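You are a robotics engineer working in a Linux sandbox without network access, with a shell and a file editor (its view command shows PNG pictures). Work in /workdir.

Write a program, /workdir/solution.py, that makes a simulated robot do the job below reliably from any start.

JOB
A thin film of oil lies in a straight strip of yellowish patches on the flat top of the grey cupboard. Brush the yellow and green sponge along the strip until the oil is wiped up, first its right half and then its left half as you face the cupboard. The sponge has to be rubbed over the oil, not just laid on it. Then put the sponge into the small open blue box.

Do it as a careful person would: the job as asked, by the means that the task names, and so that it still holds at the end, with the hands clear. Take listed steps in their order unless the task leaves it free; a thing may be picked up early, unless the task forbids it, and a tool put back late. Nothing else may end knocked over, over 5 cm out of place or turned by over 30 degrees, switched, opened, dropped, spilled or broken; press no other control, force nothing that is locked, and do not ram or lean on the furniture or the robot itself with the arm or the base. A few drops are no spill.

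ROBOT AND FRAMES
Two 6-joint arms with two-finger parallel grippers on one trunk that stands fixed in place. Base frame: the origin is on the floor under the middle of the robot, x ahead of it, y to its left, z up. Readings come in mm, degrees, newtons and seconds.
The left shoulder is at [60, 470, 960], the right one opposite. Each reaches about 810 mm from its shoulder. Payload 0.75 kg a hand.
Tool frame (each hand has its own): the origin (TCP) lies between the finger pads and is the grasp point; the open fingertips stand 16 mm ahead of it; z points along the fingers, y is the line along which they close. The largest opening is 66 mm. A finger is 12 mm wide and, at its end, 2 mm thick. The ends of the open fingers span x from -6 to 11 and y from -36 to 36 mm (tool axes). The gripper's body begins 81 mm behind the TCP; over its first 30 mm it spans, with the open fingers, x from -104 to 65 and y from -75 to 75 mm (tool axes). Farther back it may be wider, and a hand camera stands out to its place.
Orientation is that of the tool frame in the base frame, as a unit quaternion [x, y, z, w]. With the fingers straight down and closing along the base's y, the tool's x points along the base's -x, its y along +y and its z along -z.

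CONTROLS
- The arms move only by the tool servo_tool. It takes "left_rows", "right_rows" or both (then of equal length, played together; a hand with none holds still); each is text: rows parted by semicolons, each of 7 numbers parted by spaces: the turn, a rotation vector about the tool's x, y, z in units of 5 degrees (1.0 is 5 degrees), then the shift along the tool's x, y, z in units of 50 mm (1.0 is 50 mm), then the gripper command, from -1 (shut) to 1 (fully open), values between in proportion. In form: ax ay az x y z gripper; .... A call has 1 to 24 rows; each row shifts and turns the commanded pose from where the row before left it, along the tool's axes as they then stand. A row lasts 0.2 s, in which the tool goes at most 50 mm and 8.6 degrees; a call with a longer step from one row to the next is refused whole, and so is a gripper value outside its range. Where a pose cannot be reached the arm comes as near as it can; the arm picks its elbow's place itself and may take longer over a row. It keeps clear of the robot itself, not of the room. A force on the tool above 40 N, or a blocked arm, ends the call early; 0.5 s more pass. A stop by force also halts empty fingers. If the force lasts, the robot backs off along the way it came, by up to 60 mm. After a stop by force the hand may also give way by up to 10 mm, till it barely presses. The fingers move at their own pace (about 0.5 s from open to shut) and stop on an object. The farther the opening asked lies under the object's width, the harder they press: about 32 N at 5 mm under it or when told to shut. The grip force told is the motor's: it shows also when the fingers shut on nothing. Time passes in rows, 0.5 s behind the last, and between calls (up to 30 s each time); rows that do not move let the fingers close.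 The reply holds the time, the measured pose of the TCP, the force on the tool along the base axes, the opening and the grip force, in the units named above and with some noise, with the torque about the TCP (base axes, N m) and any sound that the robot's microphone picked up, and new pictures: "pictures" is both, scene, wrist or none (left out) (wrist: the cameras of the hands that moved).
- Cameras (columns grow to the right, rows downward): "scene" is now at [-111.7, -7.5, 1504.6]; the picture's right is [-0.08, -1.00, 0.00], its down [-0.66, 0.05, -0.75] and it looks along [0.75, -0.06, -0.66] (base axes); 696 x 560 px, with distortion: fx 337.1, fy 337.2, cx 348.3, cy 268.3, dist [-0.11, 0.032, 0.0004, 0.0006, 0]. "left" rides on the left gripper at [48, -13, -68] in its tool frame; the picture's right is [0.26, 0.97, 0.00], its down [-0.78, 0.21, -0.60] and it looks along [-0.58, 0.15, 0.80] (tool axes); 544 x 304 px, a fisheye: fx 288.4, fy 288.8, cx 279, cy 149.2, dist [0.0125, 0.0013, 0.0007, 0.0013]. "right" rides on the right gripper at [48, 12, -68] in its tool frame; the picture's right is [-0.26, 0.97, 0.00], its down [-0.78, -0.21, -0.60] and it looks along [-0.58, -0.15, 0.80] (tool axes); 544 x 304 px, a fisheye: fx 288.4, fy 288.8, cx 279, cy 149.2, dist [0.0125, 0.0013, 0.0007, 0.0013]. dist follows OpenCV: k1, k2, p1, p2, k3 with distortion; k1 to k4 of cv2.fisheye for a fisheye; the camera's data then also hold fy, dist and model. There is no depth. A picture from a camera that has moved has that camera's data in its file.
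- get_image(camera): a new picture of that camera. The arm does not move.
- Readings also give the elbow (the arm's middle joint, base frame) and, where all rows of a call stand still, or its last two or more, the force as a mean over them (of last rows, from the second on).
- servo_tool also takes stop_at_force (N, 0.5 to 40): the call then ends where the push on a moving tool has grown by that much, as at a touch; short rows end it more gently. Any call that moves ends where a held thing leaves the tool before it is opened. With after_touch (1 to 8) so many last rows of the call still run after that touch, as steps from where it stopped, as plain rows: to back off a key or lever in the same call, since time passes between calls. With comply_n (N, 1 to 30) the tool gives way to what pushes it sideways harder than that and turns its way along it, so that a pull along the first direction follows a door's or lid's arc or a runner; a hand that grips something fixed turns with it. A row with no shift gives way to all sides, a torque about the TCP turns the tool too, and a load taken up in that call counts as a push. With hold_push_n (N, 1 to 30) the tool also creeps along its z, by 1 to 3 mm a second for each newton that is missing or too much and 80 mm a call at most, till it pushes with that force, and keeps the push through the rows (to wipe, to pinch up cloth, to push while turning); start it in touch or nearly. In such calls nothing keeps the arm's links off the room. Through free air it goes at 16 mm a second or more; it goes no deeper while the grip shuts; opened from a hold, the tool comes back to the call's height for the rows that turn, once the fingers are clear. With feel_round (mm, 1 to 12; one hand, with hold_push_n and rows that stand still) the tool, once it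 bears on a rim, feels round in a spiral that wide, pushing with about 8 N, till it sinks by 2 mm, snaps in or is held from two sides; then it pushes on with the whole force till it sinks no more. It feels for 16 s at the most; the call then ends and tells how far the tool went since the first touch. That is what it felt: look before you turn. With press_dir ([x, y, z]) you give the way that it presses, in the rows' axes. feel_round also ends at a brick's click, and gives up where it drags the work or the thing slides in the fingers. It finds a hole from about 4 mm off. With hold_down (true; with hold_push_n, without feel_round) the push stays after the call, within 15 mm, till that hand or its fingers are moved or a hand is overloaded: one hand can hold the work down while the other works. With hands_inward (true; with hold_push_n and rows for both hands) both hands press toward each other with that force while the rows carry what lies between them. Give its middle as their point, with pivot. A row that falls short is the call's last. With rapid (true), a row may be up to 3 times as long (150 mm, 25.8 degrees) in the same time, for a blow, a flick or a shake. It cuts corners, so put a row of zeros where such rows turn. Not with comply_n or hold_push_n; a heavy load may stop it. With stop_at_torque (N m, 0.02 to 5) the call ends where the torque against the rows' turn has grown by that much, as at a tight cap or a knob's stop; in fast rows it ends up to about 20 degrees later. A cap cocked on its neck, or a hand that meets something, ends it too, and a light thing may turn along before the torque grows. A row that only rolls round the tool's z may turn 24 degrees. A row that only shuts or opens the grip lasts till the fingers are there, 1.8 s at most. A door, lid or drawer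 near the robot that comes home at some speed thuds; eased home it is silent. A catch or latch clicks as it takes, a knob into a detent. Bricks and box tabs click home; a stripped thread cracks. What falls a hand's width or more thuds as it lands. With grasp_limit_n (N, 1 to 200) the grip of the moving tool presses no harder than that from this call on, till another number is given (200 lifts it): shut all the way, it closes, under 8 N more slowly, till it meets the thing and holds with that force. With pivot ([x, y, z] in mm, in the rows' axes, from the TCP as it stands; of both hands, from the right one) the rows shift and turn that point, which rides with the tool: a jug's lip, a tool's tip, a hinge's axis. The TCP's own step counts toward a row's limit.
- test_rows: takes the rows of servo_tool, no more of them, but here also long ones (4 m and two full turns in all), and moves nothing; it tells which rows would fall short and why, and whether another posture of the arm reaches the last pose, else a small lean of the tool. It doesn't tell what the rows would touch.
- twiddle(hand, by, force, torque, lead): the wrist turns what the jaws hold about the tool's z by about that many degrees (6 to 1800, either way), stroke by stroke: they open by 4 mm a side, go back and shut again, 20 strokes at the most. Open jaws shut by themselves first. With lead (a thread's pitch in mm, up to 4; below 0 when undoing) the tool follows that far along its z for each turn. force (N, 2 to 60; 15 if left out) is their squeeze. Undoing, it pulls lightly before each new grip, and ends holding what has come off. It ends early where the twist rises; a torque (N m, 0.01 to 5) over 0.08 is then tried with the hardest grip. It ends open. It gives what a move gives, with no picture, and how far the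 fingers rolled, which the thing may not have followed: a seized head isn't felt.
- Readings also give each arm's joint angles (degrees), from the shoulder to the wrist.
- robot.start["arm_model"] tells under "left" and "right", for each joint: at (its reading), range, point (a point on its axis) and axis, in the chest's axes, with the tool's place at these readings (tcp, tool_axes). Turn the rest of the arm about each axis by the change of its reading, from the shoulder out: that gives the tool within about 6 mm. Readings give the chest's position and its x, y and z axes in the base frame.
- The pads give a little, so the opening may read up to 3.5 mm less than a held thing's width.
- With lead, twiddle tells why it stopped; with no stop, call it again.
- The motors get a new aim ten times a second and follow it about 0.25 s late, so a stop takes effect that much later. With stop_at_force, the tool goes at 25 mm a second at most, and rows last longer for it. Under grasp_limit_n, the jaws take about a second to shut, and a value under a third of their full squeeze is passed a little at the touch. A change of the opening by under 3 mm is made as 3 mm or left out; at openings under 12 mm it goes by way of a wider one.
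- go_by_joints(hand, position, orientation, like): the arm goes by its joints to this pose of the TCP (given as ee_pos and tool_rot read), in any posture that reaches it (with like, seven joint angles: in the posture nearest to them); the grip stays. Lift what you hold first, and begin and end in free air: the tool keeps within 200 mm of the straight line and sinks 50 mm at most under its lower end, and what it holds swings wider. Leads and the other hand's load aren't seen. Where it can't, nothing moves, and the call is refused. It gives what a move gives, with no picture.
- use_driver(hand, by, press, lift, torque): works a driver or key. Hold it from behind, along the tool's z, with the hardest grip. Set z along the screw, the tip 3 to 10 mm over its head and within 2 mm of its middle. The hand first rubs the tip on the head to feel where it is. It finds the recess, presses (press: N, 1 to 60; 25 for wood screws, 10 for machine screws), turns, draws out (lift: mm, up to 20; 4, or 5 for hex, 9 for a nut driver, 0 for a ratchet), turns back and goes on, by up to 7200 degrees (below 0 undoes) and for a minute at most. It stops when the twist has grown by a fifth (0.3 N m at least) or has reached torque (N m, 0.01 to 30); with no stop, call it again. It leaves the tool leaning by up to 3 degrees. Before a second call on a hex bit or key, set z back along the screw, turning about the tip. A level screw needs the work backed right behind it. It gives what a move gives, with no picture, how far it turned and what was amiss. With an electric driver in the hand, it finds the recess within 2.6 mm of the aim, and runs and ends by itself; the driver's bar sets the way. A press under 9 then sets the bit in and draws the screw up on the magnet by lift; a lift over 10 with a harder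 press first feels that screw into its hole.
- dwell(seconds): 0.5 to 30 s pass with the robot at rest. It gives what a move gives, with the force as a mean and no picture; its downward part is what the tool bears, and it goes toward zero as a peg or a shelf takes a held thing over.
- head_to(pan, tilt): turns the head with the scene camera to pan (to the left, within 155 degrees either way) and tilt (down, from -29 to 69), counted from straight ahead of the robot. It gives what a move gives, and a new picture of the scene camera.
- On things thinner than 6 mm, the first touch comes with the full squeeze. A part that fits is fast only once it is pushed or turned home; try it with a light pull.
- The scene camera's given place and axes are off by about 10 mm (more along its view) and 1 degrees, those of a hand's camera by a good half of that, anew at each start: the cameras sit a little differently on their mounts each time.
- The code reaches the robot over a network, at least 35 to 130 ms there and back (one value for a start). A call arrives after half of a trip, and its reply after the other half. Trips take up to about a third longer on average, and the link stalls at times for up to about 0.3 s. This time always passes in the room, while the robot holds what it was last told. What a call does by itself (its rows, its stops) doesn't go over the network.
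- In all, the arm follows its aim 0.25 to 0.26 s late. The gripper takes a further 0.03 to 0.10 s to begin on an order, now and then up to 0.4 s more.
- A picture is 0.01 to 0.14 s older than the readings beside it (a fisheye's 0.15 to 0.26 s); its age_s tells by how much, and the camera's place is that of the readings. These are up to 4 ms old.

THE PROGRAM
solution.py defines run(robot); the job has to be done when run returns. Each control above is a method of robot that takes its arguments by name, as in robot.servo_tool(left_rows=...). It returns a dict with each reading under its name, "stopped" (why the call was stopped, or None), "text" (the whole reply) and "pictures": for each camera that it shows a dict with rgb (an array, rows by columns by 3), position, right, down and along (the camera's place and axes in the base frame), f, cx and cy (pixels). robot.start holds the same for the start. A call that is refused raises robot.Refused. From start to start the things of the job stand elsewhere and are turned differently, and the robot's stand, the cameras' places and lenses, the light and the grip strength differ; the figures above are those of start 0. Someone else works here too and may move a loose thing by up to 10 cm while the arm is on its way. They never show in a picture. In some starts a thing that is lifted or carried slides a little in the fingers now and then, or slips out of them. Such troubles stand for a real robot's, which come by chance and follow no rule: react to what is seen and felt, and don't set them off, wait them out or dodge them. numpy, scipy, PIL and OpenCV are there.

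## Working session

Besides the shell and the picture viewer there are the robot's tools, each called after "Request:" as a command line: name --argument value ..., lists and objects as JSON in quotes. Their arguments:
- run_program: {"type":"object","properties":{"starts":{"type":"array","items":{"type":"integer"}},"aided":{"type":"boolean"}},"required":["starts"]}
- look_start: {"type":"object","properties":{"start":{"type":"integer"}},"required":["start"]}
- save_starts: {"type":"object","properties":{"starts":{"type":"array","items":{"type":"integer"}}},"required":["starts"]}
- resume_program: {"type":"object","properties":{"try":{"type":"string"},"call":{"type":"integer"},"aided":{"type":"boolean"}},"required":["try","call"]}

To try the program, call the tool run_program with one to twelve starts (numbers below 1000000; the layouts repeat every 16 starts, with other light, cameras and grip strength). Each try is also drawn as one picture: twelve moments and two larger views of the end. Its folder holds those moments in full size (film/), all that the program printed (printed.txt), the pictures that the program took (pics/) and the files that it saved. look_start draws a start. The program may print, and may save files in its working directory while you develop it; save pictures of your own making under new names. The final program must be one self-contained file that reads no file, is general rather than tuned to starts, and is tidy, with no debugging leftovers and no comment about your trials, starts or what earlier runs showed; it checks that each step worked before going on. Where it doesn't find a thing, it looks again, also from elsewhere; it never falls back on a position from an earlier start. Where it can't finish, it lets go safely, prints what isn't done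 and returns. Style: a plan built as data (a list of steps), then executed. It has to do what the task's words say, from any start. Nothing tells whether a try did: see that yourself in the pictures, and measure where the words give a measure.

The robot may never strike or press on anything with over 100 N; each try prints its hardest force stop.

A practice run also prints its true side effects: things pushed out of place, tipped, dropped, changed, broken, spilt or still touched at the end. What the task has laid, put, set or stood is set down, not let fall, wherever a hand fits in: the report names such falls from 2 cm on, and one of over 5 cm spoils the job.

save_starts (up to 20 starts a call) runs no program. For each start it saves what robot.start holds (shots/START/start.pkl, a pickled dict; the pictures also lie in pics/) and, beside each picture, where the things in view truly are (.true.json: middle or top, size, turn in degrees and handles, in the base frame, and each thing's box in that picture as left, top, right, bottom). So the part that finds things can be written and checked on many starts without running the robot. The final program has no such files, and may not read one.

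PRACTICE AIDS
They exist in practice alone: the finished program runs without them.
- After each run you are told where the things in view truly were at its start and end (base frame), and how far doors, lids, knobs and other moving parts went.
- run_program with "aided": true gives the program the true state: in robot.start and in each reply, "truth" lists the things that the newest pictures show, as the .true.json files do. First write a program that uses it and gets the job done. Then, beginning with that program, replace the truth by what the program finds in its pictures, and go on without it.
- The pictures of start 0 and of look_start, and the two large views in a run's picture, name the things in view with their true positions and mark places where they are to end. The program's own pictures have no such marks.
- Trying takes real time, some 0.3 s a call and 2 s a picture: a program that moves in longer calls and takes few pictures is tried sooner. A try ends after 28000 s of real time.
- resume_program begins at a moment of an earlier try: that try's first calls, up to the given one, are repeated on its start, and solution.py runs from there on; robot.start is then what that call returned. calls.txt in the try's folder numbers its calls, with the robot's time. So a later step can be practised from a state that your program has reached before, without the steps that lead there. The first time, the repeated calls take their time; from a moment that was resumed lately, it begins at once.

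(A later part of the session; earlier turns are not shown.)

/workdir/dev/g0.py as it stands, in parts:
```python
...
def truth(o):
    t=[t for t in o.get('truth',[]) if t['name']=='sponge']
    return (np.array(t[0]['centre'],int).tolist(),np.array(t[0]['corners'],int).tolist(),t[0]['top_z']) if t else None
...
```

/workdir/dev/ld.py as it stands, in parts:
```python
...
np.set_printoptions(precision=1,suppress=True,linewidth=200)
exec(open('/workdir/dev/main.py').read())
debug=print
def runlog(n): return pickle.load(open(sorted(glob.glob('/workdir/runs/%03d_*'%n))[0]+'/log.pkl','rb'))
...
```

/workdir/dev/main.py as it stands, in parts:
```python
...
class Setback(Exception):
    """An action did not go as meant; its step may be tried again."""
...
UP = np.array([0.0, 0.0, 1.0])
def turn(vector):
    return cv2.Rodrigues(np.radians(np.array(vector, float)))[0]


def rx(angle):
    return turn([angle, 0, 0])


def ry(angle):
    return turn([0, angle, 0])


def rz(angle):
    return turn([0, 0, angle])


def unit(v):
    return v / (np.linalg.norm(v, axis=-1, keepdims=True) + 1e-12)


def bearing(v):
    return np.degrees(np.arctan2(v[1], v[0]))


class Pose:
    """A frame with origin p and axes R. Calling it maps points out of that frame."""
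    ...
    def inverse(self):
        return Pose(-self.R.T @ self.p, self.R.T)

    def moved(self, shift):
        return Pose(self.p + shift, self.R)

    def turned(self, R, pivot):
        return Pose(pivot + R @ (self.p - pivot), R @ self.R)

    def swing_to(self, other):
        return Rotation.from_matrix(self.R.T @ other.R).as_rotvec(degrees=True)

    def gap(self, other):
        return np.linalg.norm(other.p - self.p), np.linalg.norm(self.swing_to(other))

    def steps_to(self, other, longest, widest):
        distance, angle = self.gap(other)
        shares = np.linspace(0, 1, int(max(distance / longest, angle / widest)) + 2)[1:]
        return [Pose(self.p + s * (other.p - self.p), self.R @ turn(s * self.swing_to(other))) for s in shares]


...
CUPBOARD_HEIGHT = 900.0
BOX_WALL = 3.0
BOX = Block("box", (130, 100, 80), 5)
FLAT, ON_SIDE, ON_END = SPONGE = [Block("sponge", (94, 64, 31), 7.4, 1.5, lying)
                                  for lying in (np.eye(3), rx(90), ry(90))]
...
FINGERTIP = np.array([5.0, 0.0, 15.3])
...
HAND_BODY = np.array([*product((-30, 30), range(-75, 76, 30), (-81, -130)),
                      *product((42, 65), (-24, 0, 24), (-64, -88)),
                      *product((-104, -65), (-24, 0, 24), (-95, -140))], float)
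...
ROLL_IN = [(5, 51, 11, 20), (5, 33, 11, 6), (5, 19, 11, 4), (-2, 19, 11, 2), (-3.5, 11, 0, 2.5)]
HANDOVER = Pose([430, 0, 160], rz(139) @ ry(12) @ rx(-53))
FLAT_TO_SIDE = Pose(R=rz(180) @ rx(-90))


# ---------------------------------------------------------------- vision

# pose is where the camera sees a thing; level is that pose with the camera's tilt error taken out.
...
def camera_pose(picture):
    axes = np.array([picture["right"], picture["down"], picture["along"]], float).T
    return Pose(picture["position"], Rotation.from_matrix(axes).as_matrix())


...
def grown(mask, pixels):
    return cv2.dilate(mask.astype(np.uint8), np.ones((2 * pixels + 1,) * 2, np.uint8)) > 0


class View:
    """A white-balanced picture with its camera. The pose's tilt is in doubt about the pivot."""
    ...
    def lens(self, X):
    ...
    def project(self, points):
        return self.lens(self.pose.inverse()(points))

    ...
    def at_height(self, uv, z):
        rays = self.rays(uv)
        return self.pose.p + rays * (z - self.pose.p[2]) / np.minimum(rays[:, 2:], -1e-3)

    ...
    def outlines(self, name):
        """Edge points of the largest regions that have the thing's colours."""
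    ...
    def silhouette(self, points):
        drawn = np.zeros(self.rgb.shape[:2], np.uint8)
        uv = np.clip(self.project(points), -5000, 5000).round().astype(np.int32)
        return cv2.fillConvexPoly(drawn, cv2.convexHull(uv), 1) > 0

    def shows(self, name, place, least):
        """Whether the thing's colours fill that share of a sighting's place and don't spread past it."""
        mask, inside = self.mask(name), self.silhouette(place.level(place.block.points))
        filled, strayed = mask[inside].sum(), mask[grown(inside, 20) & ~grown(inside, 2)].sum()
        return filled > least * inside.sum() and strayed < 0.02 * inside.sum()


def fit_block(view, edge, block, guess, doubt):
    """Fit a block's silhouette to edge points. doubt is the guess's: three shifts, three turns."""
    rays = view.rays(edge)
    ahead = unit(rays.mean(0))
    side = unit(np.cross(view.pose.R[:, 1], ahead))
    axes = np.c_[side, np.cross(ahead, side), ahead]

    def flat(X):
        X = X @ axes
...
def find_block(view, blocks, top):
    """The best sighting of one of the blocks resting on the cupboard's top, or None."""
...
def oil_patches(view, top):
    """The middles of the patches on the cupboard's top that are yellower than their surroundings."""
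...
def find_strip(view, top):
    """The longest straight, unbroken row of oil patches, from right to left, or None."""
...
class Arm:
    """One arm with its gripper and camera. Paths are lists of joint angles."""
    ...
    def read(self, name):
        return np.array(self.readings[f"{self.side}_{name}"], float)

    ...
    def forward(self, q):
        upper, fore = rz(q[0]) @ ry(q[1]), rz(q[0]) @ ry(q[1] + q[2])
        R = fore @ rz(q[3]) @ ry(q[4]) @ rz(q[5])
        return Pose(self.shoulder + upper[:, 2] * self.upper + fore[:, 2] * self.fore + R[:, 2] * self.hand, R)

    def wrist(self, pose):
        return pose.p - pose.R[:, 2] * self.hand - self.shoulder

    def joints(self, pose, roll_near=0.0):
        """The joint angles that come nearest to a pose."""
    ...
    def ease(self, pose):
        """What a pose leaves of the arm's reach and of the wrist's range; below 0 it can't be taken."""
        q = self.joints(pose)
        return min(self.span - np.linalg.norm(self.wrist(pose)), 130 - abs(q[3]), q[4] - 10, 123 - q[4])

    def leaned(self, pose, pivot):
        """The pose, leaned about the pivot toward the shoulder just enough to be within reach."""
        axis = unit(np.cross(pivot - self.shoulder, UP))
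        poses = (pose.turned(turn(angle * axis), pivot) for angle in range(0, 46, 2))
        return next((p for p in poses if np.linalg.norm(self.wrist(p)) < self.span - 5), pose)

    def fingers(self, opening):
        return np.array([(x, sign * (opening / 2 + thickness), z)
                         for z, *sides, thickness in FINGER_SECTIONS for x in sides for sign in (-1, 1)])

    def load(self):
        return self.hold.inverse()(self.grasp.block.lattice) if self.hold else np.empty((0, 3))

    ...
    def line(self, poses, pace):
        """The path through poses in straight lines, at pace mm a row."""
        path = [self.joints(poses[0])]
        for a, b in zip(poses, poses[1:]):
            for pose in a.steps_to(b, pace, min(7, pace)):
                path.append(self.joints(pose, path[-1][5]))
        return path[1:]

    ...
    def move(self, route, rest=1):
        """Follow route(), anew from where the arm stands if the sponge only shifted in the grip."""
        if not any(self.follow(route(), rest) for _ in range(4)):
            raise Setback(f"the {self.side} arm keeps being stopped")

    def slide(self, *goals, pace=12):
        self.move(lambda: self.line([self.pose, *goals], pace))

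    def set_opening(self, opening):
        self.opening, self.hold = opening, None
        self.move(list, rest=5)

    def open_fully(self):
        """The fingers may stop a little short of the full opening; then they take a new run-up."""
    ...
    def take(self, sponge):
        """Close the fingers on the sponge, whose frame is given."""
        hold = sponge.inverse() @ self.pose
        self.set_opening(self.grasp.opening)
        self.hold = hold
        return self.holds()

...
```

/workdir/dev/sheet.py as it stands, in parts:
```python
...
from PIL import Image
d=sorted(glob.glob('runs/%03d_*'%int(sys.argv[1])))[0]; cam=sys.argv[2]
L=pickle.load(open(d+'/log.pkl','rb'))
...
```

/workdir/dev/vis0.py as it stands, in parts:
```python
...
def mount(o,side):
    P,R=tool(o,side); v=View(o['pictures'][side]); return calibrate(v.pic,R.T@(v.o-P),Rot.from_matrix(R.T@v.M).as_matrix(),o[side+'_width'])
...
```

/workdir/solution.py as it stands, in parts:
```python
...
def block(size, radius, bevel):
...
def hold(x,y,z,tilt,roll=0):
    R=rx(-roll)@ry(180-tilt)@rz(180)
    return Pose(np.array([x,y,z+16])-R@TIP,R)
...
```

```bash
cd /workdir && python3 - <<'EOF'
s=open('dev/main.py').read()
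a=s.index('    def shows(self, name, place, least):'); b=s.index('def fit_block(')
s=s[:a]+'''    def shows(self, name, points, least):
        """Whether the thing's colours fill that share of the points' silhouette and stay within it."""
        mask, inside = self.mask(name), self.silhouette(points)
        filled, strayed = mask[inside].sum(), mask[grown(inside, 20) & ~grown(inside, 2)].sum()
        debug('shows', name, int(inside.sum()), int(filled), int(strayed))
        return filled > least * inside.sum() and strayed < 0.01 * inside.sum()


'''+s[b:]
a=s.index('    def leaned(self, pose, pivot):'); b=s.index('    def fingers(self, opening):')
s=s[:a]+'''    def reaching(self, pose, pivot, bottom=None):
        """The pose, leaned about the pivot till it is in reach, with its lowest point at bottom."""
        axis, bulk = unit(np.cross(pivot - self.shoulder, UP)), self.bulk()
        for angle in range(0, 37, 3):
            leaned = pose.turned(turn(angle * axis), pivot)
            if bottom is not None:
                leaned = leaned.moved(UP * (bottom - leaned(bulk)[:, 2].min()))
            if np.linalg.norm(self.wrist(leaned)) < self.span - 4:
                break
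        return leaned

'''+s[b:]
s+='''# ---------------------------------------------------------------- the job

def outside(sighting, points):
    """How far the points stay outside a thing."""
    return (np.abs(sighting.level.inverse()(points)) - sighting.block.half).max(1).min()


def corners(sighting):
    return sighting.level(sighting.block.points)


class Job:
    """What is known of the scene, and the actions and checks that the plan is made of."""

    def __init__(self, robot):
        readings = dict(robot.start)
        self.robot = robot
        self.arms = {side: Arm(robot, side, readings) for side in ("right", "left")}
        self.top = CUPBOARD_HEIGHT
        self.box = self.sponge = self.strip = None
        self.head_error, self.anchors = Pose(), []

    # Looking.

    def scene(self):
        picture = self.robot.get_image(camera="scene")["pictures"]["scene"]
        return View(picture, camera_pose(picture) @ self.head_error)

    def viewpoints(self):
        """Views of the cupboard's top: from the head, then from the free hands."""
        yield self.scene()
        for pan, tilt in ((-15, 52), (15, 52), (0, 45)):
            self.robot.head_to(pan=pan, tilt=tilt)
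            yield self.scene()
        for arm in self.arms.values():
            if not arm.holds():
                for share in (0.6, 0.1):
                    self.aim_camera(arm, np.array([480, share * arm.shoulder[1], self.top]), 340)
                    view = arm.view()
                    self.park(arm)
                    yield view

    def search(self, name, finder):
        for view in self.viewpoints():
            found = finder(view)
            if found is not None:
                debug('found', name, found)
                return found
        raise Setback(f"the {name} is nowhere to be seen")

    def locate(self, blocks):
        return self.search(blocks[0].name, lambda view: find_block(view, blocks, self.top))

    def box_stays(self):
        return self.scene().shows("box", corners(self.box), 0.3)

    def aim_camera(self, arm, target, distance):
        R = rz(bearing(target - arm.shoulder)) @ ry(180)
        self.travel(arm, arm.reaching(Pose(target - R @ arm.mount(UP * distance), R), target))

    def close_look(self, arm, expected, leeway):
        """Measure a thing on the top with a hand's camera; it has to be where it is expected."""
        view, doubt = arm.view(), [500, 500, 8, 3, 3, 500]
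        for edge in view.outlines(expected.block.name):
            fit = fit_block(view, edge, expected.block, expected.level, doubt)
            distance, angle = expected.level.gap(fit.level)
            debug('close', fit, 'tip', (fit.pose.inverse() @ arm.pose)(FINGERTIP), 'slant', fit.level.gap(fit.pose)[1])
            if fit.misfit < 1.5 and distance < leeway and angle < 25 and fit.level.gap(fit.pose)[1] < 14:
                return fit
        raise Setback(f"the {expected.block.name} is no longer where it was")

    def align_head(self, seen, measured):
        """Correct the head camera's pose so that it agrees with what the hands' cameras measure."""
        view = self.scene()
        if not view.shows(seen.block.name, corners(seen), 0.3):
            return False
        given = view.pose @ self.head_error.inverse()
        self.anchors.append((given.inverse()(measured.level.p), view.project(seen.level.p)))
        points, pixels = map(np.array, zip(*self.anchors))

        def cost(x):
            drawn = view.lens(Pose(x[:3], turn(x[3:])).inverse()(points))
            return np.r_[(drawn - pixels).ravel(), x / [10, 10, 15, 1, 1, 1]]

        x = least_squares(cost, np.zeros(6)).x
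        self.head_error = Pose(x[:3], turn(x[3:]))
        self.top = measured.level.p[2] - measured.block.half[2]
        strip = None if self.strip is None else view.project(self.strip)
        view.pose = given @ self.head_error
        self.strip = None if strip is None else view.at_height(strip, self.top)
        debug('aligned', x, self.top, self.strip)
        return True

    # Moving about.

    def room(self, points):
        """How far the points stay off the top and the things on it."""
        things = [thing for thing in (self.box, self.sponge) if thing]
        return min([points[:, 2].min() - self.top] + [outside(thing, points) for thing in things])

    def travel(self, arm, goal):
        """Go to a pose, rising as high as it takes to pass over everything."""
        def route():
            bulk = arm.bulk()
            for height in self.top + np.arange(0, 241, 20):
                up, over = (end.moved(UP * max(height - end.p[2], 0)) for end in (arm.pose, goal))
                arc = arm.arc(up, over)
                if all(self.room(arm.forward(q)(bulk)) > 20 for q in [arm.joints(up)] + arc):
                    break
            return arm.line([arm.pose, up], 15) + arc + arm.line([over, goal], 15)

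        if arm.ease(goal) < 0:
            raise Setback(f"the {arm.side} arm cannot reach {goal.p.round()}")
        if max(arm.pose.gap(goal)) > 10:
            arm.move(route)

    def park(self, *arms):
        """Take empty hands out of the head camera's view of the top."""
        for arm in arms or self.arms.values():
            if not arm.holds():
                self.travel(arm, Pose(arm.shoulder + [240, 0, 200], ry(180)))

    # Steps and their checks.

    def survey(self):
        left = self.arms["left"]
        self.robot.head_to(pan=0, tilt=45)
        for arm in self.arms.values():
            arm.view()
        self.park()
        self.box = self.locate([BOX])
        self.aim_camera(left, self.box.level.p, 240)
        if not self.align_head(self.box, self.close_look(left, self.box, 70)):
            raise Setback("the box moved while it was measured")
        self.park()
        self.box = self.locate([BOX])
        self.strip = self.search("oil", lambda view: find_strip(view, self.top))

    def surveyed(self):
        return self.strip is not None

    def fetch(self, side):
        """Get the sponge into that hand, from wherever it is."""
        for _ in range(6):
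            if self.holds(side):
                return
            if self.holds("right"):
                self.hand_over()
            else:
                self.pick_up([self.arms[name] for name in (side, "right")])
        raise Setback(f"the sponge does not get into the {side} hand")

    def holds(self, side):
        return self.arms[side].holds()

    def pick_up(self, arms):
        """Pick the sponge off the top or, where none of the arms can, shift it so that one can."""
        def hover(arm, frame):
            return frame.moved(UP * 80) @ arm.grasp.hold

        self.park()
        seen = self.sponge = self.locate(SPONGE)
        options = [(arm, seen.level @ Pose(R=rz(half_turn))) for arm, half_turn in product(arms, (0, 180))]
        options = [(arm, frame) for arm, frame in options if arm.grasp.block is seen.block
                   and frame.R[:, 0] @ (frame.p - arm.shoulder) >= 0
                   and arm.ease(frame.moved(UP * 30) @ arm.grasp.hold) > 5]
        if not options:
            return self.drag(seen)
        arm, frame = options[0]
        arm.open_fully()
        self.travel(arm, arm.reaching(hover(arm, frame), frame.p))
        sponge = self.close_look(arm, seen._replace(level=frame), 50)
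        self.align_head(seen, sponge)

        tip, tilt = arm.grasp.hold(FINGERTIP), arm.grasp.hold.R
        away = np.sign(frame.R[:, 1] @ (arm.shoulder - frame.p)) or 1
        for y, z, roll, pace in (ROLL_IN if seen.block is FLAT else [(0, 45, 0, 20)]) + [(0, 0, 0, 4)] * 2:
            R = rx(-away * roll) @ tilt
            arm.slide(sponge.pose @ Pose(tip + [0, away * y, z] - R @ FINGERTIP, R), pace=pace)
            sponge = self.close_look(arm, sponge, 15)
        miss = (sponge.pose.inverse() @ arm.pose)(FINGERTIP) - tip
        if np.linalg.norm(miss) > 10 or not arm.take(sponge.pose):
            raise Setback("the fingers did not get round the sponge")
        self.sponge = None
        arm.slide(arm.pose.moved(UP * 45), pace=8)

    def drag(self, sponge):
        raise Setback("cannot reach the sponge")

    def hand_over(self):
        """Pass the sponge from the right hand to the left, above the top."""
        right, left = self.arms["right"], self.arms["left"]
        place = HANDOVER.moved(UP * self.top)
        self.travel(right, place @ right.hold)
        sponge = right.pose @ right.hold.inverse() @ Pose([0, 0, -6]) @ FLAT_TO_SIDE
        left.open_fully()
        self.travel(left, sponge @ left.grasp.hold @ Pose([45, 0, -85]))
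        for stand_off in (45, 0, None):
            view = left.view()
            view.pose, view.pivot = sponge.inverse() @ view.pose, None
            fits = [fit_block(view, edge, ON_SIDE, Pose(), [12, 12, 12, 6, 6, 6]) for edge in view.outlines("sponge")]
            fits = [fit for fit in fits if fit.misfit < 2.4 and max(Pose().gap(fit.pose)) < 35]
            if not fits:
                raise Setback("the left hand does not see the sponge")
            debug('handover', fits[0].pose.p, Pose().swing_to(fits[0].pose), fits[0].misfit)
            sponge = sponge @ fits[0].pose
            if stand_off is not None:
                left.slide(sponge @ left.grasp.hold @ Pose([0, 0, -stand_off]), pace=8)
        if not left.take(sponge):
            raise Setback("the left hand missed the sponge")
        right.open_fully()
        right.slide(right.pose @ Pose([0, 0, -90]), pace=8)
        self.park(right)

    def half(self, side):
        count = len(self.strip)
        return self.strip[:(count + 1) // 2] if side == "right" else self.strip[count // 2:]

    def stroke(self, arm, press):
        """The two ends of a stroke over the arm's half of the strip, in reach and clear of the box."""
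        patches, along = self.half(arm.side), unit(self.strip[-1] - self.strip[0])
        angle, before, beyond = STROKES[arm.side]
        bulk = arm.bulk()

        def ends(patch, way, overrun):
            for swerve, cut in product(range(-60, 61, 15), (0, 15, 30, 45)):
                frame = Pose(patch + way * (overrun - cut), rz(bearing(along) + angle + swerve))
                pose = arm.reaching(frame @ arm.hold, frame.p, self.top - press)
                if arm.ease(pose) > 0 and abs(arm.joints(pose)[5]) < 165:
                    yield pose, abs(swerve) / 10 + cut / 5 + pose.gap(frame @ arm.hold)[1] / 2

        def cost(pair):
            (first, first_cost), (last, last_cost) = pair
            if abs(arm.joints(first)[5] - arm.joints(last)[5]) > 120:
                return np.inf
            room = min(outside(self.box, pose(bulk)) for pose in [first] + first.steps_to(last, 30, 20))
            return first_cost + last_cost + max(20 - room, 0) if room > 3 else np.inf

        best = min(product(ends(patches[0], -along, before), ends(patches[-1], along, beyond)), key=cost, default=None)
        if best is None or cost(best) == np.inf:
            raise Setback(f"the {arm.side} hand has no room to wipe")
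        debug('stroke', [(p.p.round().tolist(), round(c, 1)) for p, c in best], cost(best))
        return best[0][0], best[1][0]

    def wipe(self, side):
        self.fetch(side)
        arm = self.arms[side]
        self.hold_aside(arm)
        if not self.box_stays():
            self.box = self.locate([BOX])
        first, last = self.stroke(arm, min(3 + 3 * self.wipes[side], 12))
        self.travel(arm, arm.reaching(first, first.p, self.top + 25))
        arm.slide(first, last, first, last, first, first.moved(UP * 40), pace=9)
        self.wipes[side] += 1

    def hold_aside(self, arm):
        """Hold the sponge over the top where it hides neither the strip nor the box."""
        spot = self.half(arm.side)[0] + [15, -40, 0]
        frame = Pose(spot, rz(bearing(self.strip[-1] - self.strip[0]) + STROKES[arm.side][0]))
        self.travel(arm, arm.reaching(frame @ arm.hold, spot, self.top + 85))

    def wiped(self, side):
        """Whether that half of the strip has been rubbed and shows no more oil."""
        if not self.wipes[side]:
            return False
        self.park()
        for arm in self.arms.values():
            if arm.holds():
                self.hold_aside(arm)
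        left_over = oil_patches(self.scene(), self.top)
        debug('oil', left_over)
        return not (np.linalg.norm(left_over[:, None] - self.half(side), axis=2) < 28).any()

    def way_into_box(self, arm):
        """The poses from above the rim down to the floor that leave the most room to the walls."""
        floor, into_box = self.top + BOX_WALL, self.box.level.inverse()
        inner = np.vstack([arm.fingers(RELEASE_OPENING), arm.load()])

        def room(pose):
            x, y, z = into_box(pose(inner)).T
            walls = np.minimum(BOX.half[0] - np.abs(x), BOX.half[1] - np.abs(y)) - BOX_WALL
            return min(np.maximum(walls, z - BOX.half[2]).min(), outside(self.box, pose(HAND_BODY)))

        ways = []
        for half_turn, swerve, x, y in product((0, 180), range(-16, 17, 8), (0, 4, 8), (-8, -4, 0, 4, 8)):
            frame = self.box.level @ Pose(R=rz(half_turn)) @ Pose([x, y, 0], rz(swerve))
            way = [arm.reaching(frame @ arm.hold, frame.p, floor + height) for height in (95, 70, 45, 20, -4)]
            if all(arm.ease(pose) > 0 and abs(arm.joints(pose)[5]) < 165 for pose in way):
                ways.append((min(map(room, way)) - way[-1].gap(frame @ arm.hold)[1] / 10, way, (half_turn, swerve, x, y)))
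        least, way, _ = max(ways, key=lambda option: option[0], default=(-np.inf, None, None))
        debug('way', least, _)
        if least < -3:
            raise Setback("the left hand cannot get into the box")
        return way

    def stow(self):
        self.fetch("left")
        arm = self.arms["left"]
        self.hold_aside(arm)
        self.box = self.locate([BOX])
        way = self.way_into_box(arm)
        self.travel(arm, way[0])
        arm.slide(way[0])
        if not self.box_stays():
            raise Setback("the box moved")
        for pose in way[1:]:
            arm.slide(pose, pace=6)
            debug('down', arm.pose.p - pose.p, arm.read('contact_force'), arm.view() and '')
        arm.set_opening(RELEASE_OPENING)
        arm.slide(*way[-2::-1], pace=8)

    def stowed(self):
        """Whether the sponge shows within the box's rim, and nowhere beyond it."""
        if self.holds("left") or self.holds("right"):
            return False
        self.park()
        self.box = self.locate([BOX])
        return self.scene().shows("sponge", corners(self.box)[BOX.points[:, 2] > 0], 0.03)

    def back_off(self):
        """After a setback, draw the empty hands back from whatever they are near."""
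        for arm in self.arms.values():
            if not arm.holds() and np.linalg.norm(arm.pose.p - arm.shoulder - [240, 0, 200]) > 30:
                arm.set_opening(max(arm.opening, RELEASE_OPENING))
                if arm.grasp.block is FLAT:
                    arm.open_fully()
                arm.slide(arm.pose.moved(UP * 40 - arm.pose.R[:, 2] * 20), pace=6)
        self.park()

    def let_go(self):
        """Set the sponge down on the strip, if a hand holds it, and take the hands away."""
        for arm in self.arms.values():
            if arm.holds():
                spot = self.stroke(arm, 0)[0]
                self.travel(arm, arm.reaching(spot, spot.p, self.top + 25))
                arm.slide(spot, pace=6)
                arm.open_fully()
        self.back_off()


# ---------------------------------------------------------------- the plan

Step = namedtuple("Step", "name action check arguments")
PLAN = [
    Step("find the box and the oil", Job.survey, Job.surveyed, ()),
    Step("pick up the sponge", Job.fetch, Job.holds, ("right",)),
    Step("wipe the right half of the strip", Job.wipe, Job.wiped, ("right",)),
    Step("pass the sponge to the left hand", Job.fetch, Job.holds, ("left",)),
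    Step("wipe the left half of the strip", Job.wipe, Job.wiped, ("left",)),
    Step("put the sponge into the box and take the hands away", Job.stow, Job.stowed, ()),
]
ATTEMPTS = 3


def perform(job, step):
    """Repeat a step's action until its check passes; False if it never does."""
    set_back = False
    for attempt in range(ATTEMPTS + 1):
        try:
            if set_back:
                set_back = False
                job.back_off()
            if step.check(job, *step.arguments):
                return True
            if attempt < ATTEMPTS:
                debug('==', step.name)
                step.action(job, *step.arguments)
        except (Setback, job.robot.Refused) as reason:
            print(f"Setback in '{step.name}': {reason}")
            set_back = True
    return False


def run(robot):
    job = Job(robot)
    for index, step in enumerate(PLAN):
        if not perform(job, step):
            try:
                job.let_go()
            except (Setback, robot.Refused) as reason:
                print(f"Could not clear the hands: {reason}")
            print("Not done: " + "; ".join(step.name for step in PLAN[index:]))
            return
    print("Done: the oil is wiped up and the sponge is in the box.")
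'''
s=s.replace('''        self.head_error, self.anchors = Pose(), []
''','''        self.head_error, self.anchors = Pose(), []
        self.wipes = {"right": 0, "left": 0}
''')
s=s.replace('''FLAT_TO_SIDE = Pose(R=rz(180) @ rx(-90))
''','''FLAT_TO_SIDE = Pose(R=rz(180) @ rx(-90))
# A stroke: the sponge's angle to the strip, and how far its middle overruns the first and last patch.
STROKES = {"right": (0, 50, -15), "left": (-135, 40, 40)}
RELEASE_OPENING = 43.0
''')
open('dev/main.py','w').write(s)
EOF
cat > dev/h2.py <<'EOF'


import pickle, time
np.set_printoptions(precision=1,suppress=True,linewidth=250)
class Log:
    def __init__(s,robot):
        s.r=robot; s.log=[('start',{},robot.start)]; s.start=robot.start; s.Refused=robot.Refused; s.truth={}
    def __getattr__(s,n):
        def f(**k):
            o=getattr(s.r,n)(**k); s.log.append((n,k,o))
            for t in o.get('truth') or []: s.truth[t['name'].split()[-1]]=t
            if o.get('stopped'): print('   STOP',len(s.log)-1,o['stopped'][:90],o.get('left_grasp_force'),o.get('right_grasp_force'))
            return o
        return f
_R=None; _D=[]
def debug(*a):
    def f(x):
        if isinstance(x,Sighting):
            t=_R.truth.get(x.block.name)
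            return '%s%s %s hd %.1f mis %.2f'%(x.block.name,int(x.block.half[2]),x.level.p,bearing(x.level.R[:,0]),x.misfit)+(' ERR %s'%(x.level.p-t['centre']) if t else '')
        if isinstance(x,np.ndarray) and x.ndim==2: return str(x[:,:2].round().astype(int).tolist())
        if isinstance(x,float): return '%.2f'%x
        return str(x)
    _D.append('[%d] '%(len(_R.log)-1)+' '.join(map(f,a)))
_print=print
def print(*a):
    _print(*a); debug('>>',*a)
_run=run
def run(robot):
    global _R
    _R=Log(robot); _D.clear()
    try: globals().get('exp',_run)(_R)
    finally:
        pickle.dump(_R.log,open('log.pkl','wb')); open('debug.txt','w').write('\n'.join(_D)+'\n')
EOF
cat dev/main.py dev/h2.py > solution.py; python3 -c "import ast;ast.parse(open('solution.py').read())"; df -h /workdir | tail -1; du -sh runs/009*
```

```text
/dev/vda        252G  1.7G   80G   3% /
37M	runs/009_start2
```

Request:
run_program --starts '[0,11]' --aided true

```text
start 0: the program ran to its end; ended at 137 s after 79 calls; force stops 0; side effects: none; picture: runs/010_start0/film.png
truly, at the start (base frame, mm): sponge middle [417.0, -277.0, 916.0]; sample box middle [483.0, 262.0, 940.0], turned -15.0 degrees
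truly, at the end (base frame, mm): sponge middle [477.0, 259.0, 936.0]; sample box middle [477.0, 258.0, 940.0], turned -13.0 degrees
   STOP 32 stopped in row 2 (right hand): the held thing left the tool; the commanded pose is now the 0.0 12.5
Done: the oil is wiped up and the sponge is in the box.

start 11: the program ran to its end; ended at 195 s after 95 calls; force stops 3, the hardest at 40 N; side effects: none; picture: runs/010_start11/film.png
truly, at the start (base frame, mm): sponge middle [523.0, -118.0, 916.0]; sample box middle [641.0, 233.0, 940.0], turned 91.0 degrees
truly, at the end (base frame, mm): sponge middle [512.0, 23.0, 932.0]; sample box middle [641.0, 233.0, 940.0], turned 91.0 degrees
   STOP 69 stopped in row 10 (left hand): the force on the tool passed its limit at 40 N (the reading 10.2 0.0
Setback in 'put the sponge into the box and take the hands away': stopped in row 10 (left hand): the force on the tool passed its limit at 40 N (the readings are from after the stop); the commanded pose is now the measured one
   STOP 72 stopped in row 10 (left hand): the force on the tool passed its limit at 40 N (the reading 10.4 0.1
Setback in 'put the sponge into the box and take the hands away': stopped in row 10 (left hand): the force on the tool passed its limit at 40 N (the readings are from after the stop); the commanded pose is now the measured one
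   STOP 75 stopped in row 6 (left hand): the force on the tool passed its limit at 40 N (the readings 10.3 0.1
Setback in 'put the sponge into the box and take the hands away': stopped in row 6 (left hand): the force on the tool passed its limit at 40 N (the readings are from after the stop); the commanded pose is now the measured one
Not done: put the sponge into the box and take the hands away
```

```bash
cd /workdir && cat runs/010_start0/debug.txt; cat runs/010_start11/debug.txt; sed -i "s#runs/%03d_\*'%int(sys.argv\[1\])#runs/%03d_start%s'%(int(sys.argv[1].split('/')[0]),(sys.argv[1]+'/*').split('/')[1])#" dev/sheet.py; sed -i "s#def runlog(n): .*#def runlog(n,s='*'): return pickle.load(open(sorted(glob.glob('/workdir/runs/%03d_start%s'%(n,s)))[0]+'/log.pkl','rb'))#" dev/ld.py
cat > dev/calls.py <<'EOF'
exec(open('dev/ld.py').read())
L=runlog(int(sys.argv[1]),sys.argv[2]); side=sys.argv[3]
for i in range(int(sys.argv[4]),min(int(sys.argv[5]),len(L))):
    n,k,o=L[i]
    if side+'_rows' in k: print(i,len(k[side+'_rows'].split(';')),o['time'],o[side+'_ee_pos'],o[side+'_joint angles'],o[side+'_contact_force'],o[side+'_width'],o[side+'_grasp_force'],(o['stopped'] or '')[:60])
EOF
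python3 dev/calls.py 10 11 left 55 80
```

```text
[0] == find the box and the oil
[2] seat right [ 51.    9.  -69.6] 0.97
[3] seat left [ 52.6 -12.1 -71.5] 1.00
[6] found box box40 [481.2 238.1 940. ] hd 74.4 mis 0.31 ERR [ -1.8 -23.9   0. ]
[8] close box40 [483.5 262.4 939.5] hd 75.6 mis 0.95 ERR [ 0.5  0.4 -0.5] tip [-23.7  90.3 106.6] slant 3.39
[9] shows box 3233 2546 0
[9] aligned [-6.4 -0.3 -4.5  0.  -1.  -0. ] 899.52 None
[11] found box box40 [483.3 262.  939.5] hd 74.8 mis 0.30 ERR [ 0.3  0.  -0.5]
[12] found oil [[509, -17], [511, 33], [509, 82], [509, 132]]
[12] == pick up the sponge
[13] found sponge sponge15 [ 415.2 -270.2  915. ] hd 120.8 mis 0.36 ERR [-1.8  6.8 -1. ]
[16] close sponge15 [ 421.3 -281.   920. ] hd -57.3 mis 0.25 ERR [ 4.3 -4.   4. ] tip [-15.    0.6  66.2] slant 2.88
[17] shows sponge 1206 888 0
[17] aligned [ -4.8  -1.7 -17.2   0.2  -0.8  -0.9] 904.51 [[511, -22], [511, 29], [508, 78], [508, 129]]
[19] close sponge15 [ 421.1 -281.5  919.2] hd -57.4 mis 0.29 ERR [ 4.1 -4.5  3.2] tip [ 0.7 -5.2 47.6] slant 3.04
[21] close sponge15 [ 419.2 -281.8  919.1] hd -57.4 mis 0.56 ERR [ 2.2 -4.8  3.1] tip [ 2.1 -5.3 27.9] slant 2.11
[23] close sponge15 [ 418.5 -281.9  918.6] hd -57.8 mis 0.95 ERR [ 1.5 -4.9  2.6] tip [ 1.6 -4.7 14.2] slant 3.20
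[25] close sponge15 [ 422.8 -280.6  920.6] hd -58.5 mis 0.70 ERR [ 4.8 -4.6  4.6] tip [-0.8 -1.8 11.3] slant 5.14
[27] close sponge15 [ 424.5 -279.2  920.7] hd -58.0 mis 0.52 ERR [ 4.5 -4.2  4.7] tip [-0.5  0.5  6. ] slant 3.11
[29] close sponge15 [ 424.8 -279.1  920. ] hd -57.8 mis 0.77 ERR [ 3.8 -4.1  4. ] tip [ 0.3  0.3 -6.3] slant 3.24
[31] close sponge15 [ 424.7 -279.4  920.2] hd -57.9 mis 0.94 ERR [ 3.7 -4.4  4.2] tip [ 0.4 -0.6 -6. ] slant 3.26
[32] >>    STOP 32 stopped in row 2 (right hand): the held thing left the tool; the commanded pose is now the 0.00 12.50
[34] == wipe the right half of the strip
[37] shows box 3049 2880 0
[37] stroke [([513.0, -84.0, 921.0], np.float64(0.0)), ([512.0, 1.0, 921.0], np.float64(0.0))] 0.00
[43] oil [[507, 78], [508, 129]]
[43] == pass the sponge to the left hand
[46] handover [ 6.  -3.9 13. ] [-2.8  3.6 -0.9] 1.14
[48] handover [-3.5 -2.8 -0.2] [ 1.6  1.2 -1.1] 1.50
[50] handover [-0.8  0.7 -0.4] [-1.   0.2 -1.8] 1.61
[54] == wipe the left half of the strip
[56] shows box 3049 2874 0
[56] stroke [([494.0, 49.0, 952.0], np.float64(0.0)), ([489.0, 141.0, 952.0], np.float64(9.0))] 9.00
[62] oil []
[62] == put the sponge into the box and take the hands away
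[63] found box box40 [478.6 259.3 944.5] hd 75.4 mis 0.34 ERR [-4.4 -2.7  4.5]
[63] way 5.28 (180, 0, 0, 4)
[66] shows box 3076 2353 0
[68] down [-1.2  0.3 -0.4] [3.5 0.2 2.8] 
[70] down [-0.9 -1.2  6. ] [ 1.5 -0.7  5.7] 
[72] down [ 1.1  0.5 -2.1] [-2.9 -1.1  3. ] 
[74] down [ 0.1 -0.9  4.5] [1.4 1.1 8.7] 
[78] found box box40 [473.2 254.8 944.5] hd 77.4 mis 0.33 ERR [-3.8 -3.2  4.5]
[79] shows sponge 1542 303 0
[79] >> Done: the oil is wiped up and the sponge is in the box.
[0] == find the box and the oil
[2] seat right [ 43.8   6.3 -53.3] 0.97
[3] seat left [ 47.  -13.6 -59.6] 1.00
[5] found box box40 [623.6 222.6 940. ] hd 2.0 mis 0.39 ERR [-17.4 -10.4   0. ]
[7] close box40 [644.5 219.2 943.9] hd -6.8 mis 0.52 ERR [  3.5 -13.8   3.9] tip [-123.     8.9  101.8] slant 3.33
[8] shows box 2802 2311 0
[8] aligned [ 1.7 -4.  -0.5  0.7  0.3  0.2] 903.93 None
[10] found box box40 [643.6 219.2 943.9] hd 1.3 mis 0.34 ERR [  2.6 -13.8   3.9]
[11] found oil [[517, -31], [519, 18], [515, 68], [516, 119]]
[11] == pick up the sponge
[12] found sponge sponge15 [ 530.4 -127.7  919.4] hd 165.0 mis 0.32 ERR [ 7.4 -9.7  3.4]
[15] close sponge15 [ 521.1 -114.7  918.1] hd -13.8 mis 0.30 ERR [-1.9  3.3  2.1] tip [ 12.2 -10.1  67.1] slant 2.11
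[16] shows sponge 1116 273 0
[18] close sponge15 [ 520.1 -115.6  918.9] hd -14.0 mis 0.35 ERR [-2.9  2.4  2.9] tip [ 1.3 -3.5 41.1] slant 2.38
[20] close sponge15 [ 520.  -115.1  918.9] hd -14.1 mis 0.34 ERR [-3.   2.9  2.9] tip [ 1.4 -4.5 33.2] slant 2.11
[22] close sponge15 [ 519.9 -115.1  918.5] hd -14.1 mis 0.34 ERR [-3.1  2.9  2.5] tip [-1.8 -4.1 15. ] slant 2.16
[24] close sponge15 [ 520.5 -114.5  918.9] hd -13.9 mis 0.43 ERR [-2.5  2.5  2.9] tip [-0.6 -0.7 12.5] slant 1.91
[26] close sponge15 [ 522.2 -111.6  918.4] hd -13.9 mis 0.51 ERR [-1.8  3.4  2.4] tip [-1.   0.5  7.1] slant 1.91
[28] close sponge15 [ 522.8 -110.2  917.5] hd -13.2 mis 0.60 ERR [-2.2  2.8  1.5] tip [-0.2  0.4 -2.3] slant 2.37
[30] close sponge15 [ 522.7 -109.9  917.8] hd -13.1 mis 0.76 ERR [-2.3  3.1  1.8] tip [ 0.1  0.3 -3.7] slant 2.48
[32] == wipe the right half of the strip
[35] shows box 2702 2451 0
[35] stroke [([517.0, -94.0, 922.0], np.float64(0.0)), ([518.0, -9.0, 922.0], np.float64(0.0))] 0.00
[41] oil [[515, 69], [517, 119]]
[41] == pass the sponge to the left hand
[44] handover [-5.6 -5.  -9.6] [ 3.  -0.1 -3.9] 1.52
[46] handover [4.  8.5 1.8] [ 2.1 -0.2  0.1] 1.77
[48] handover [-5.5 -3.3  2.9] [ 0.   2.6 -4.1] 1.59
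[52] == wipe the left half of the strip
[54] shows box 2702 1916 0
[54] stroke [([507.0, 40.0, 948.0], np.float64(0.0)), ([508.0, 171.0, 948.0], np.float64(0.0))] 0.00
[60] oil [[516, 120], [513, 74]]
[60] == wipe the left half of the strip
[61] shows box 2702 1912 0
[61] stroke [([507.0, 40.0, 945.0], np.float64(0.0)), ([508.0, 171.0, 945.0], np.float64(0.0))] 0.00
[67] oil []
[67] == put the sponge into the box and take the hands away
[68] found box box40 [645.1 219.  943.9] hd 1.6 mis 1.02 ERR [  4.1 -14.    3.9]
[68] way 5.02 (0, 0, 4, 0)
[69] >>    STOP 69 stopped in row 10 (left hand): the force on the tool passed its limit at 40 N (the reading 10.20 0.00
[69] >> Setback in 'put the sponge into the box and take the hands away': stopped in row 10 (left hand): the force on the tool passed its limit at 40 N (the readings are from after the stop); the commanded pose is now the measured one
[69] == put the sponge into the box and take the hands away
[71] found box box40 [645.3 219.1 943.9] hd 1.6 mis 1.05 ERR [  4.3 -13.9   3.9]
[71] way 5.02 (0, 0, 4, 0)
[72] >>    STOP 72 stopped in row 10 (left hand): the force on the tool passed its limit at 40 N (the reading 10.40 0.10
[72] >> Setback in 'put the sponge into the box and take the hands away': stopped in row 10 (left hand): the force on the tool passed its limit at 40 N (the readings are from after the stop); the commanded pose is now the measured one
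[72] == put the sponge into the box and take the hands away
[74] found box box40 [645.  218.8 943.9] hd 1.3 mis 1.06 ERR [  4.  -14.2   3.9]
[74] way 5.02 (0, 0, 4, 0)
[75] >>    STOP 75 stopped in row 6 (left hand): the force on the tool passed its limit at 40 N (the readings 10.30 0.10
[75] >> Setback in 'put the sponge into the box and take the hands away': stopped in row 6 (left hand): the force on the tool passed its limit at 40 N (the readings are from after the stop); the commanded pose is now the measured one
[75] stroke [([507.0, 40.0, 951.0], np.float64(0.0)), ([508.0, 171.0, 951.0], np.float64(0.0))] 0.00
[95] >> Not done: put the sponge into the box and take the hands away
55 6 99.1 [508.1, 39.4, 967.7] [44.5, 38.3, 0.0, 54.1, -2.3, 61.2, 4.3] [24.3, -22.5, 4.4] 17.0 9.7 
56 24 104.5 [506.5, 118.8, 958.5] [37.5, 25.4, 0.0, 78.4, 2.4, 48.1, -4.4] [-16.6, 13.5, -4.2] 17.0 10.2 
57 24 109.9 [509.5, 167.9, 951.0] [32.3, 21.1, 0.0, 86.6, 6.2, 44.9, -11.8] [18.9, -13.1, -0.1] 17.0 10.8 
58 21 114.7 [507.6, 40.4, 996.0] [44.3, 36.5, 0.0, 52.3, -1.6, 63.2, 4.0] [-8.2, 7.8, -9.3] 17.0 9.9 
59 6 116.5 [522.9, 39.4, 1038.2] [43.3, 43.6, 0.0, 31.2, -1.3, 77.5, 2.5] [-25.7, 23.9, -12.6] 17.0 10.1 
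62 7 120.8 [508.2, 40.3, 967.9] [44.3, 38.0, 0.0, 54.5, -1.9, 60.9, 4.2] [23.9, -22.8, 4.3] 17.0 10.5 
63 24 126.3 [505.8, 120.2, 955.3] [37.5, 25.1, 0.0, 79.5, 2.3, 47.0, -4.4] [-16.4, 13.2, -4.0] 17.0 11.0 
64 24 131.7 [507.9, 169.2, 949.2] [32.2, 20.9, 0.0, 87.1, 6.4, 44.9, -11.9] [17.9, -12.6, -0.3] 17.0 10.4 
65 21 136.4 [507.3, 40.9, 989.9] [44.4, 36.7, 0.0, 52.9, -1.9, 62.8, 4.4] [-4.5, 5.8, -9.3] 17.0 10.3 
66 6 138.2 [522.0, 40.6, 1041.5] [43.3, 42.5, 0.0, 32.7, -1.4, 76.7, 2.6] [-25.2, 22.8, -13.4] 17.0 10.0 
69 12 142.2 [616.6, 178.2, 1049.4] [31.5, 42.9, 0.0, 31.0, -12.4, 78.7, 27.6] [13.0, -8.4, 6.2] 17.0 10.2 stopped in row 10 (left hand): the force on the tool passed 
70 10 144.8 [519.3, 40.1, 1040.2] [43.6, 42.4, 0.0, 32.9, -1.6, 77.1, 2.7] [18.6, -17.8, 10.1] 17.0 10.9 
72 12 148.8 [616.2, 176.8, 1049.8] [31.5, 42.6, 0.0, 31.6, -12.1, 78.1, 26.8] [5.1, -2.9, 3.0] 17.0 10.4 stopped in row 10 (left hand): the force on the tool passed 
73 10 151.4 [520.9, 39.1, 1039.5] [43.5, 43.5, 0.0, 31.0, -1.5, 78.1, 2.6] [19.0, -17.3, 9.7] 17.0 10.8 
75 12 154.5 [556.4, 90.1, 1047.6] [39.2, 43.0, 0.0, 30.2, -5.7, 80.2, 11.8] [-20.1, 16.8, -11.9] 17.0 10.3 stopped in row 6 (left hand): the force on the tool passed i
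76 7 158.3 [507.4, 38.8, 966.9] [44.5, 38.2, 0.0, 54.3, -1.9, 61.0, 4.4] [23.4, -22.5, 3.8] 17.0 10.0 
77 4 159.6 [505.6, 40.0, 952.2] [44.5, 37.5, 0.0, 58.6, -1.8, 56.7, 4.0] [22.4, -22.6, 2.1] 17.0 9.9 
78 5 161.6 [506.5, 40.4, 952.4] [44.4, 37.3, 0.0, 59.0, -2.0, 56.2, 4.0] [20.1, -18.6, 1.2] 65.8 0.0 
79 5 163.2 [506.8, 41.2, 951.9] [44.4, 37.2, 0.0, 59.3, -2.3, 56.1, 4.0] [20.6, -20.3, 1.8] 60.7 0.0 
```

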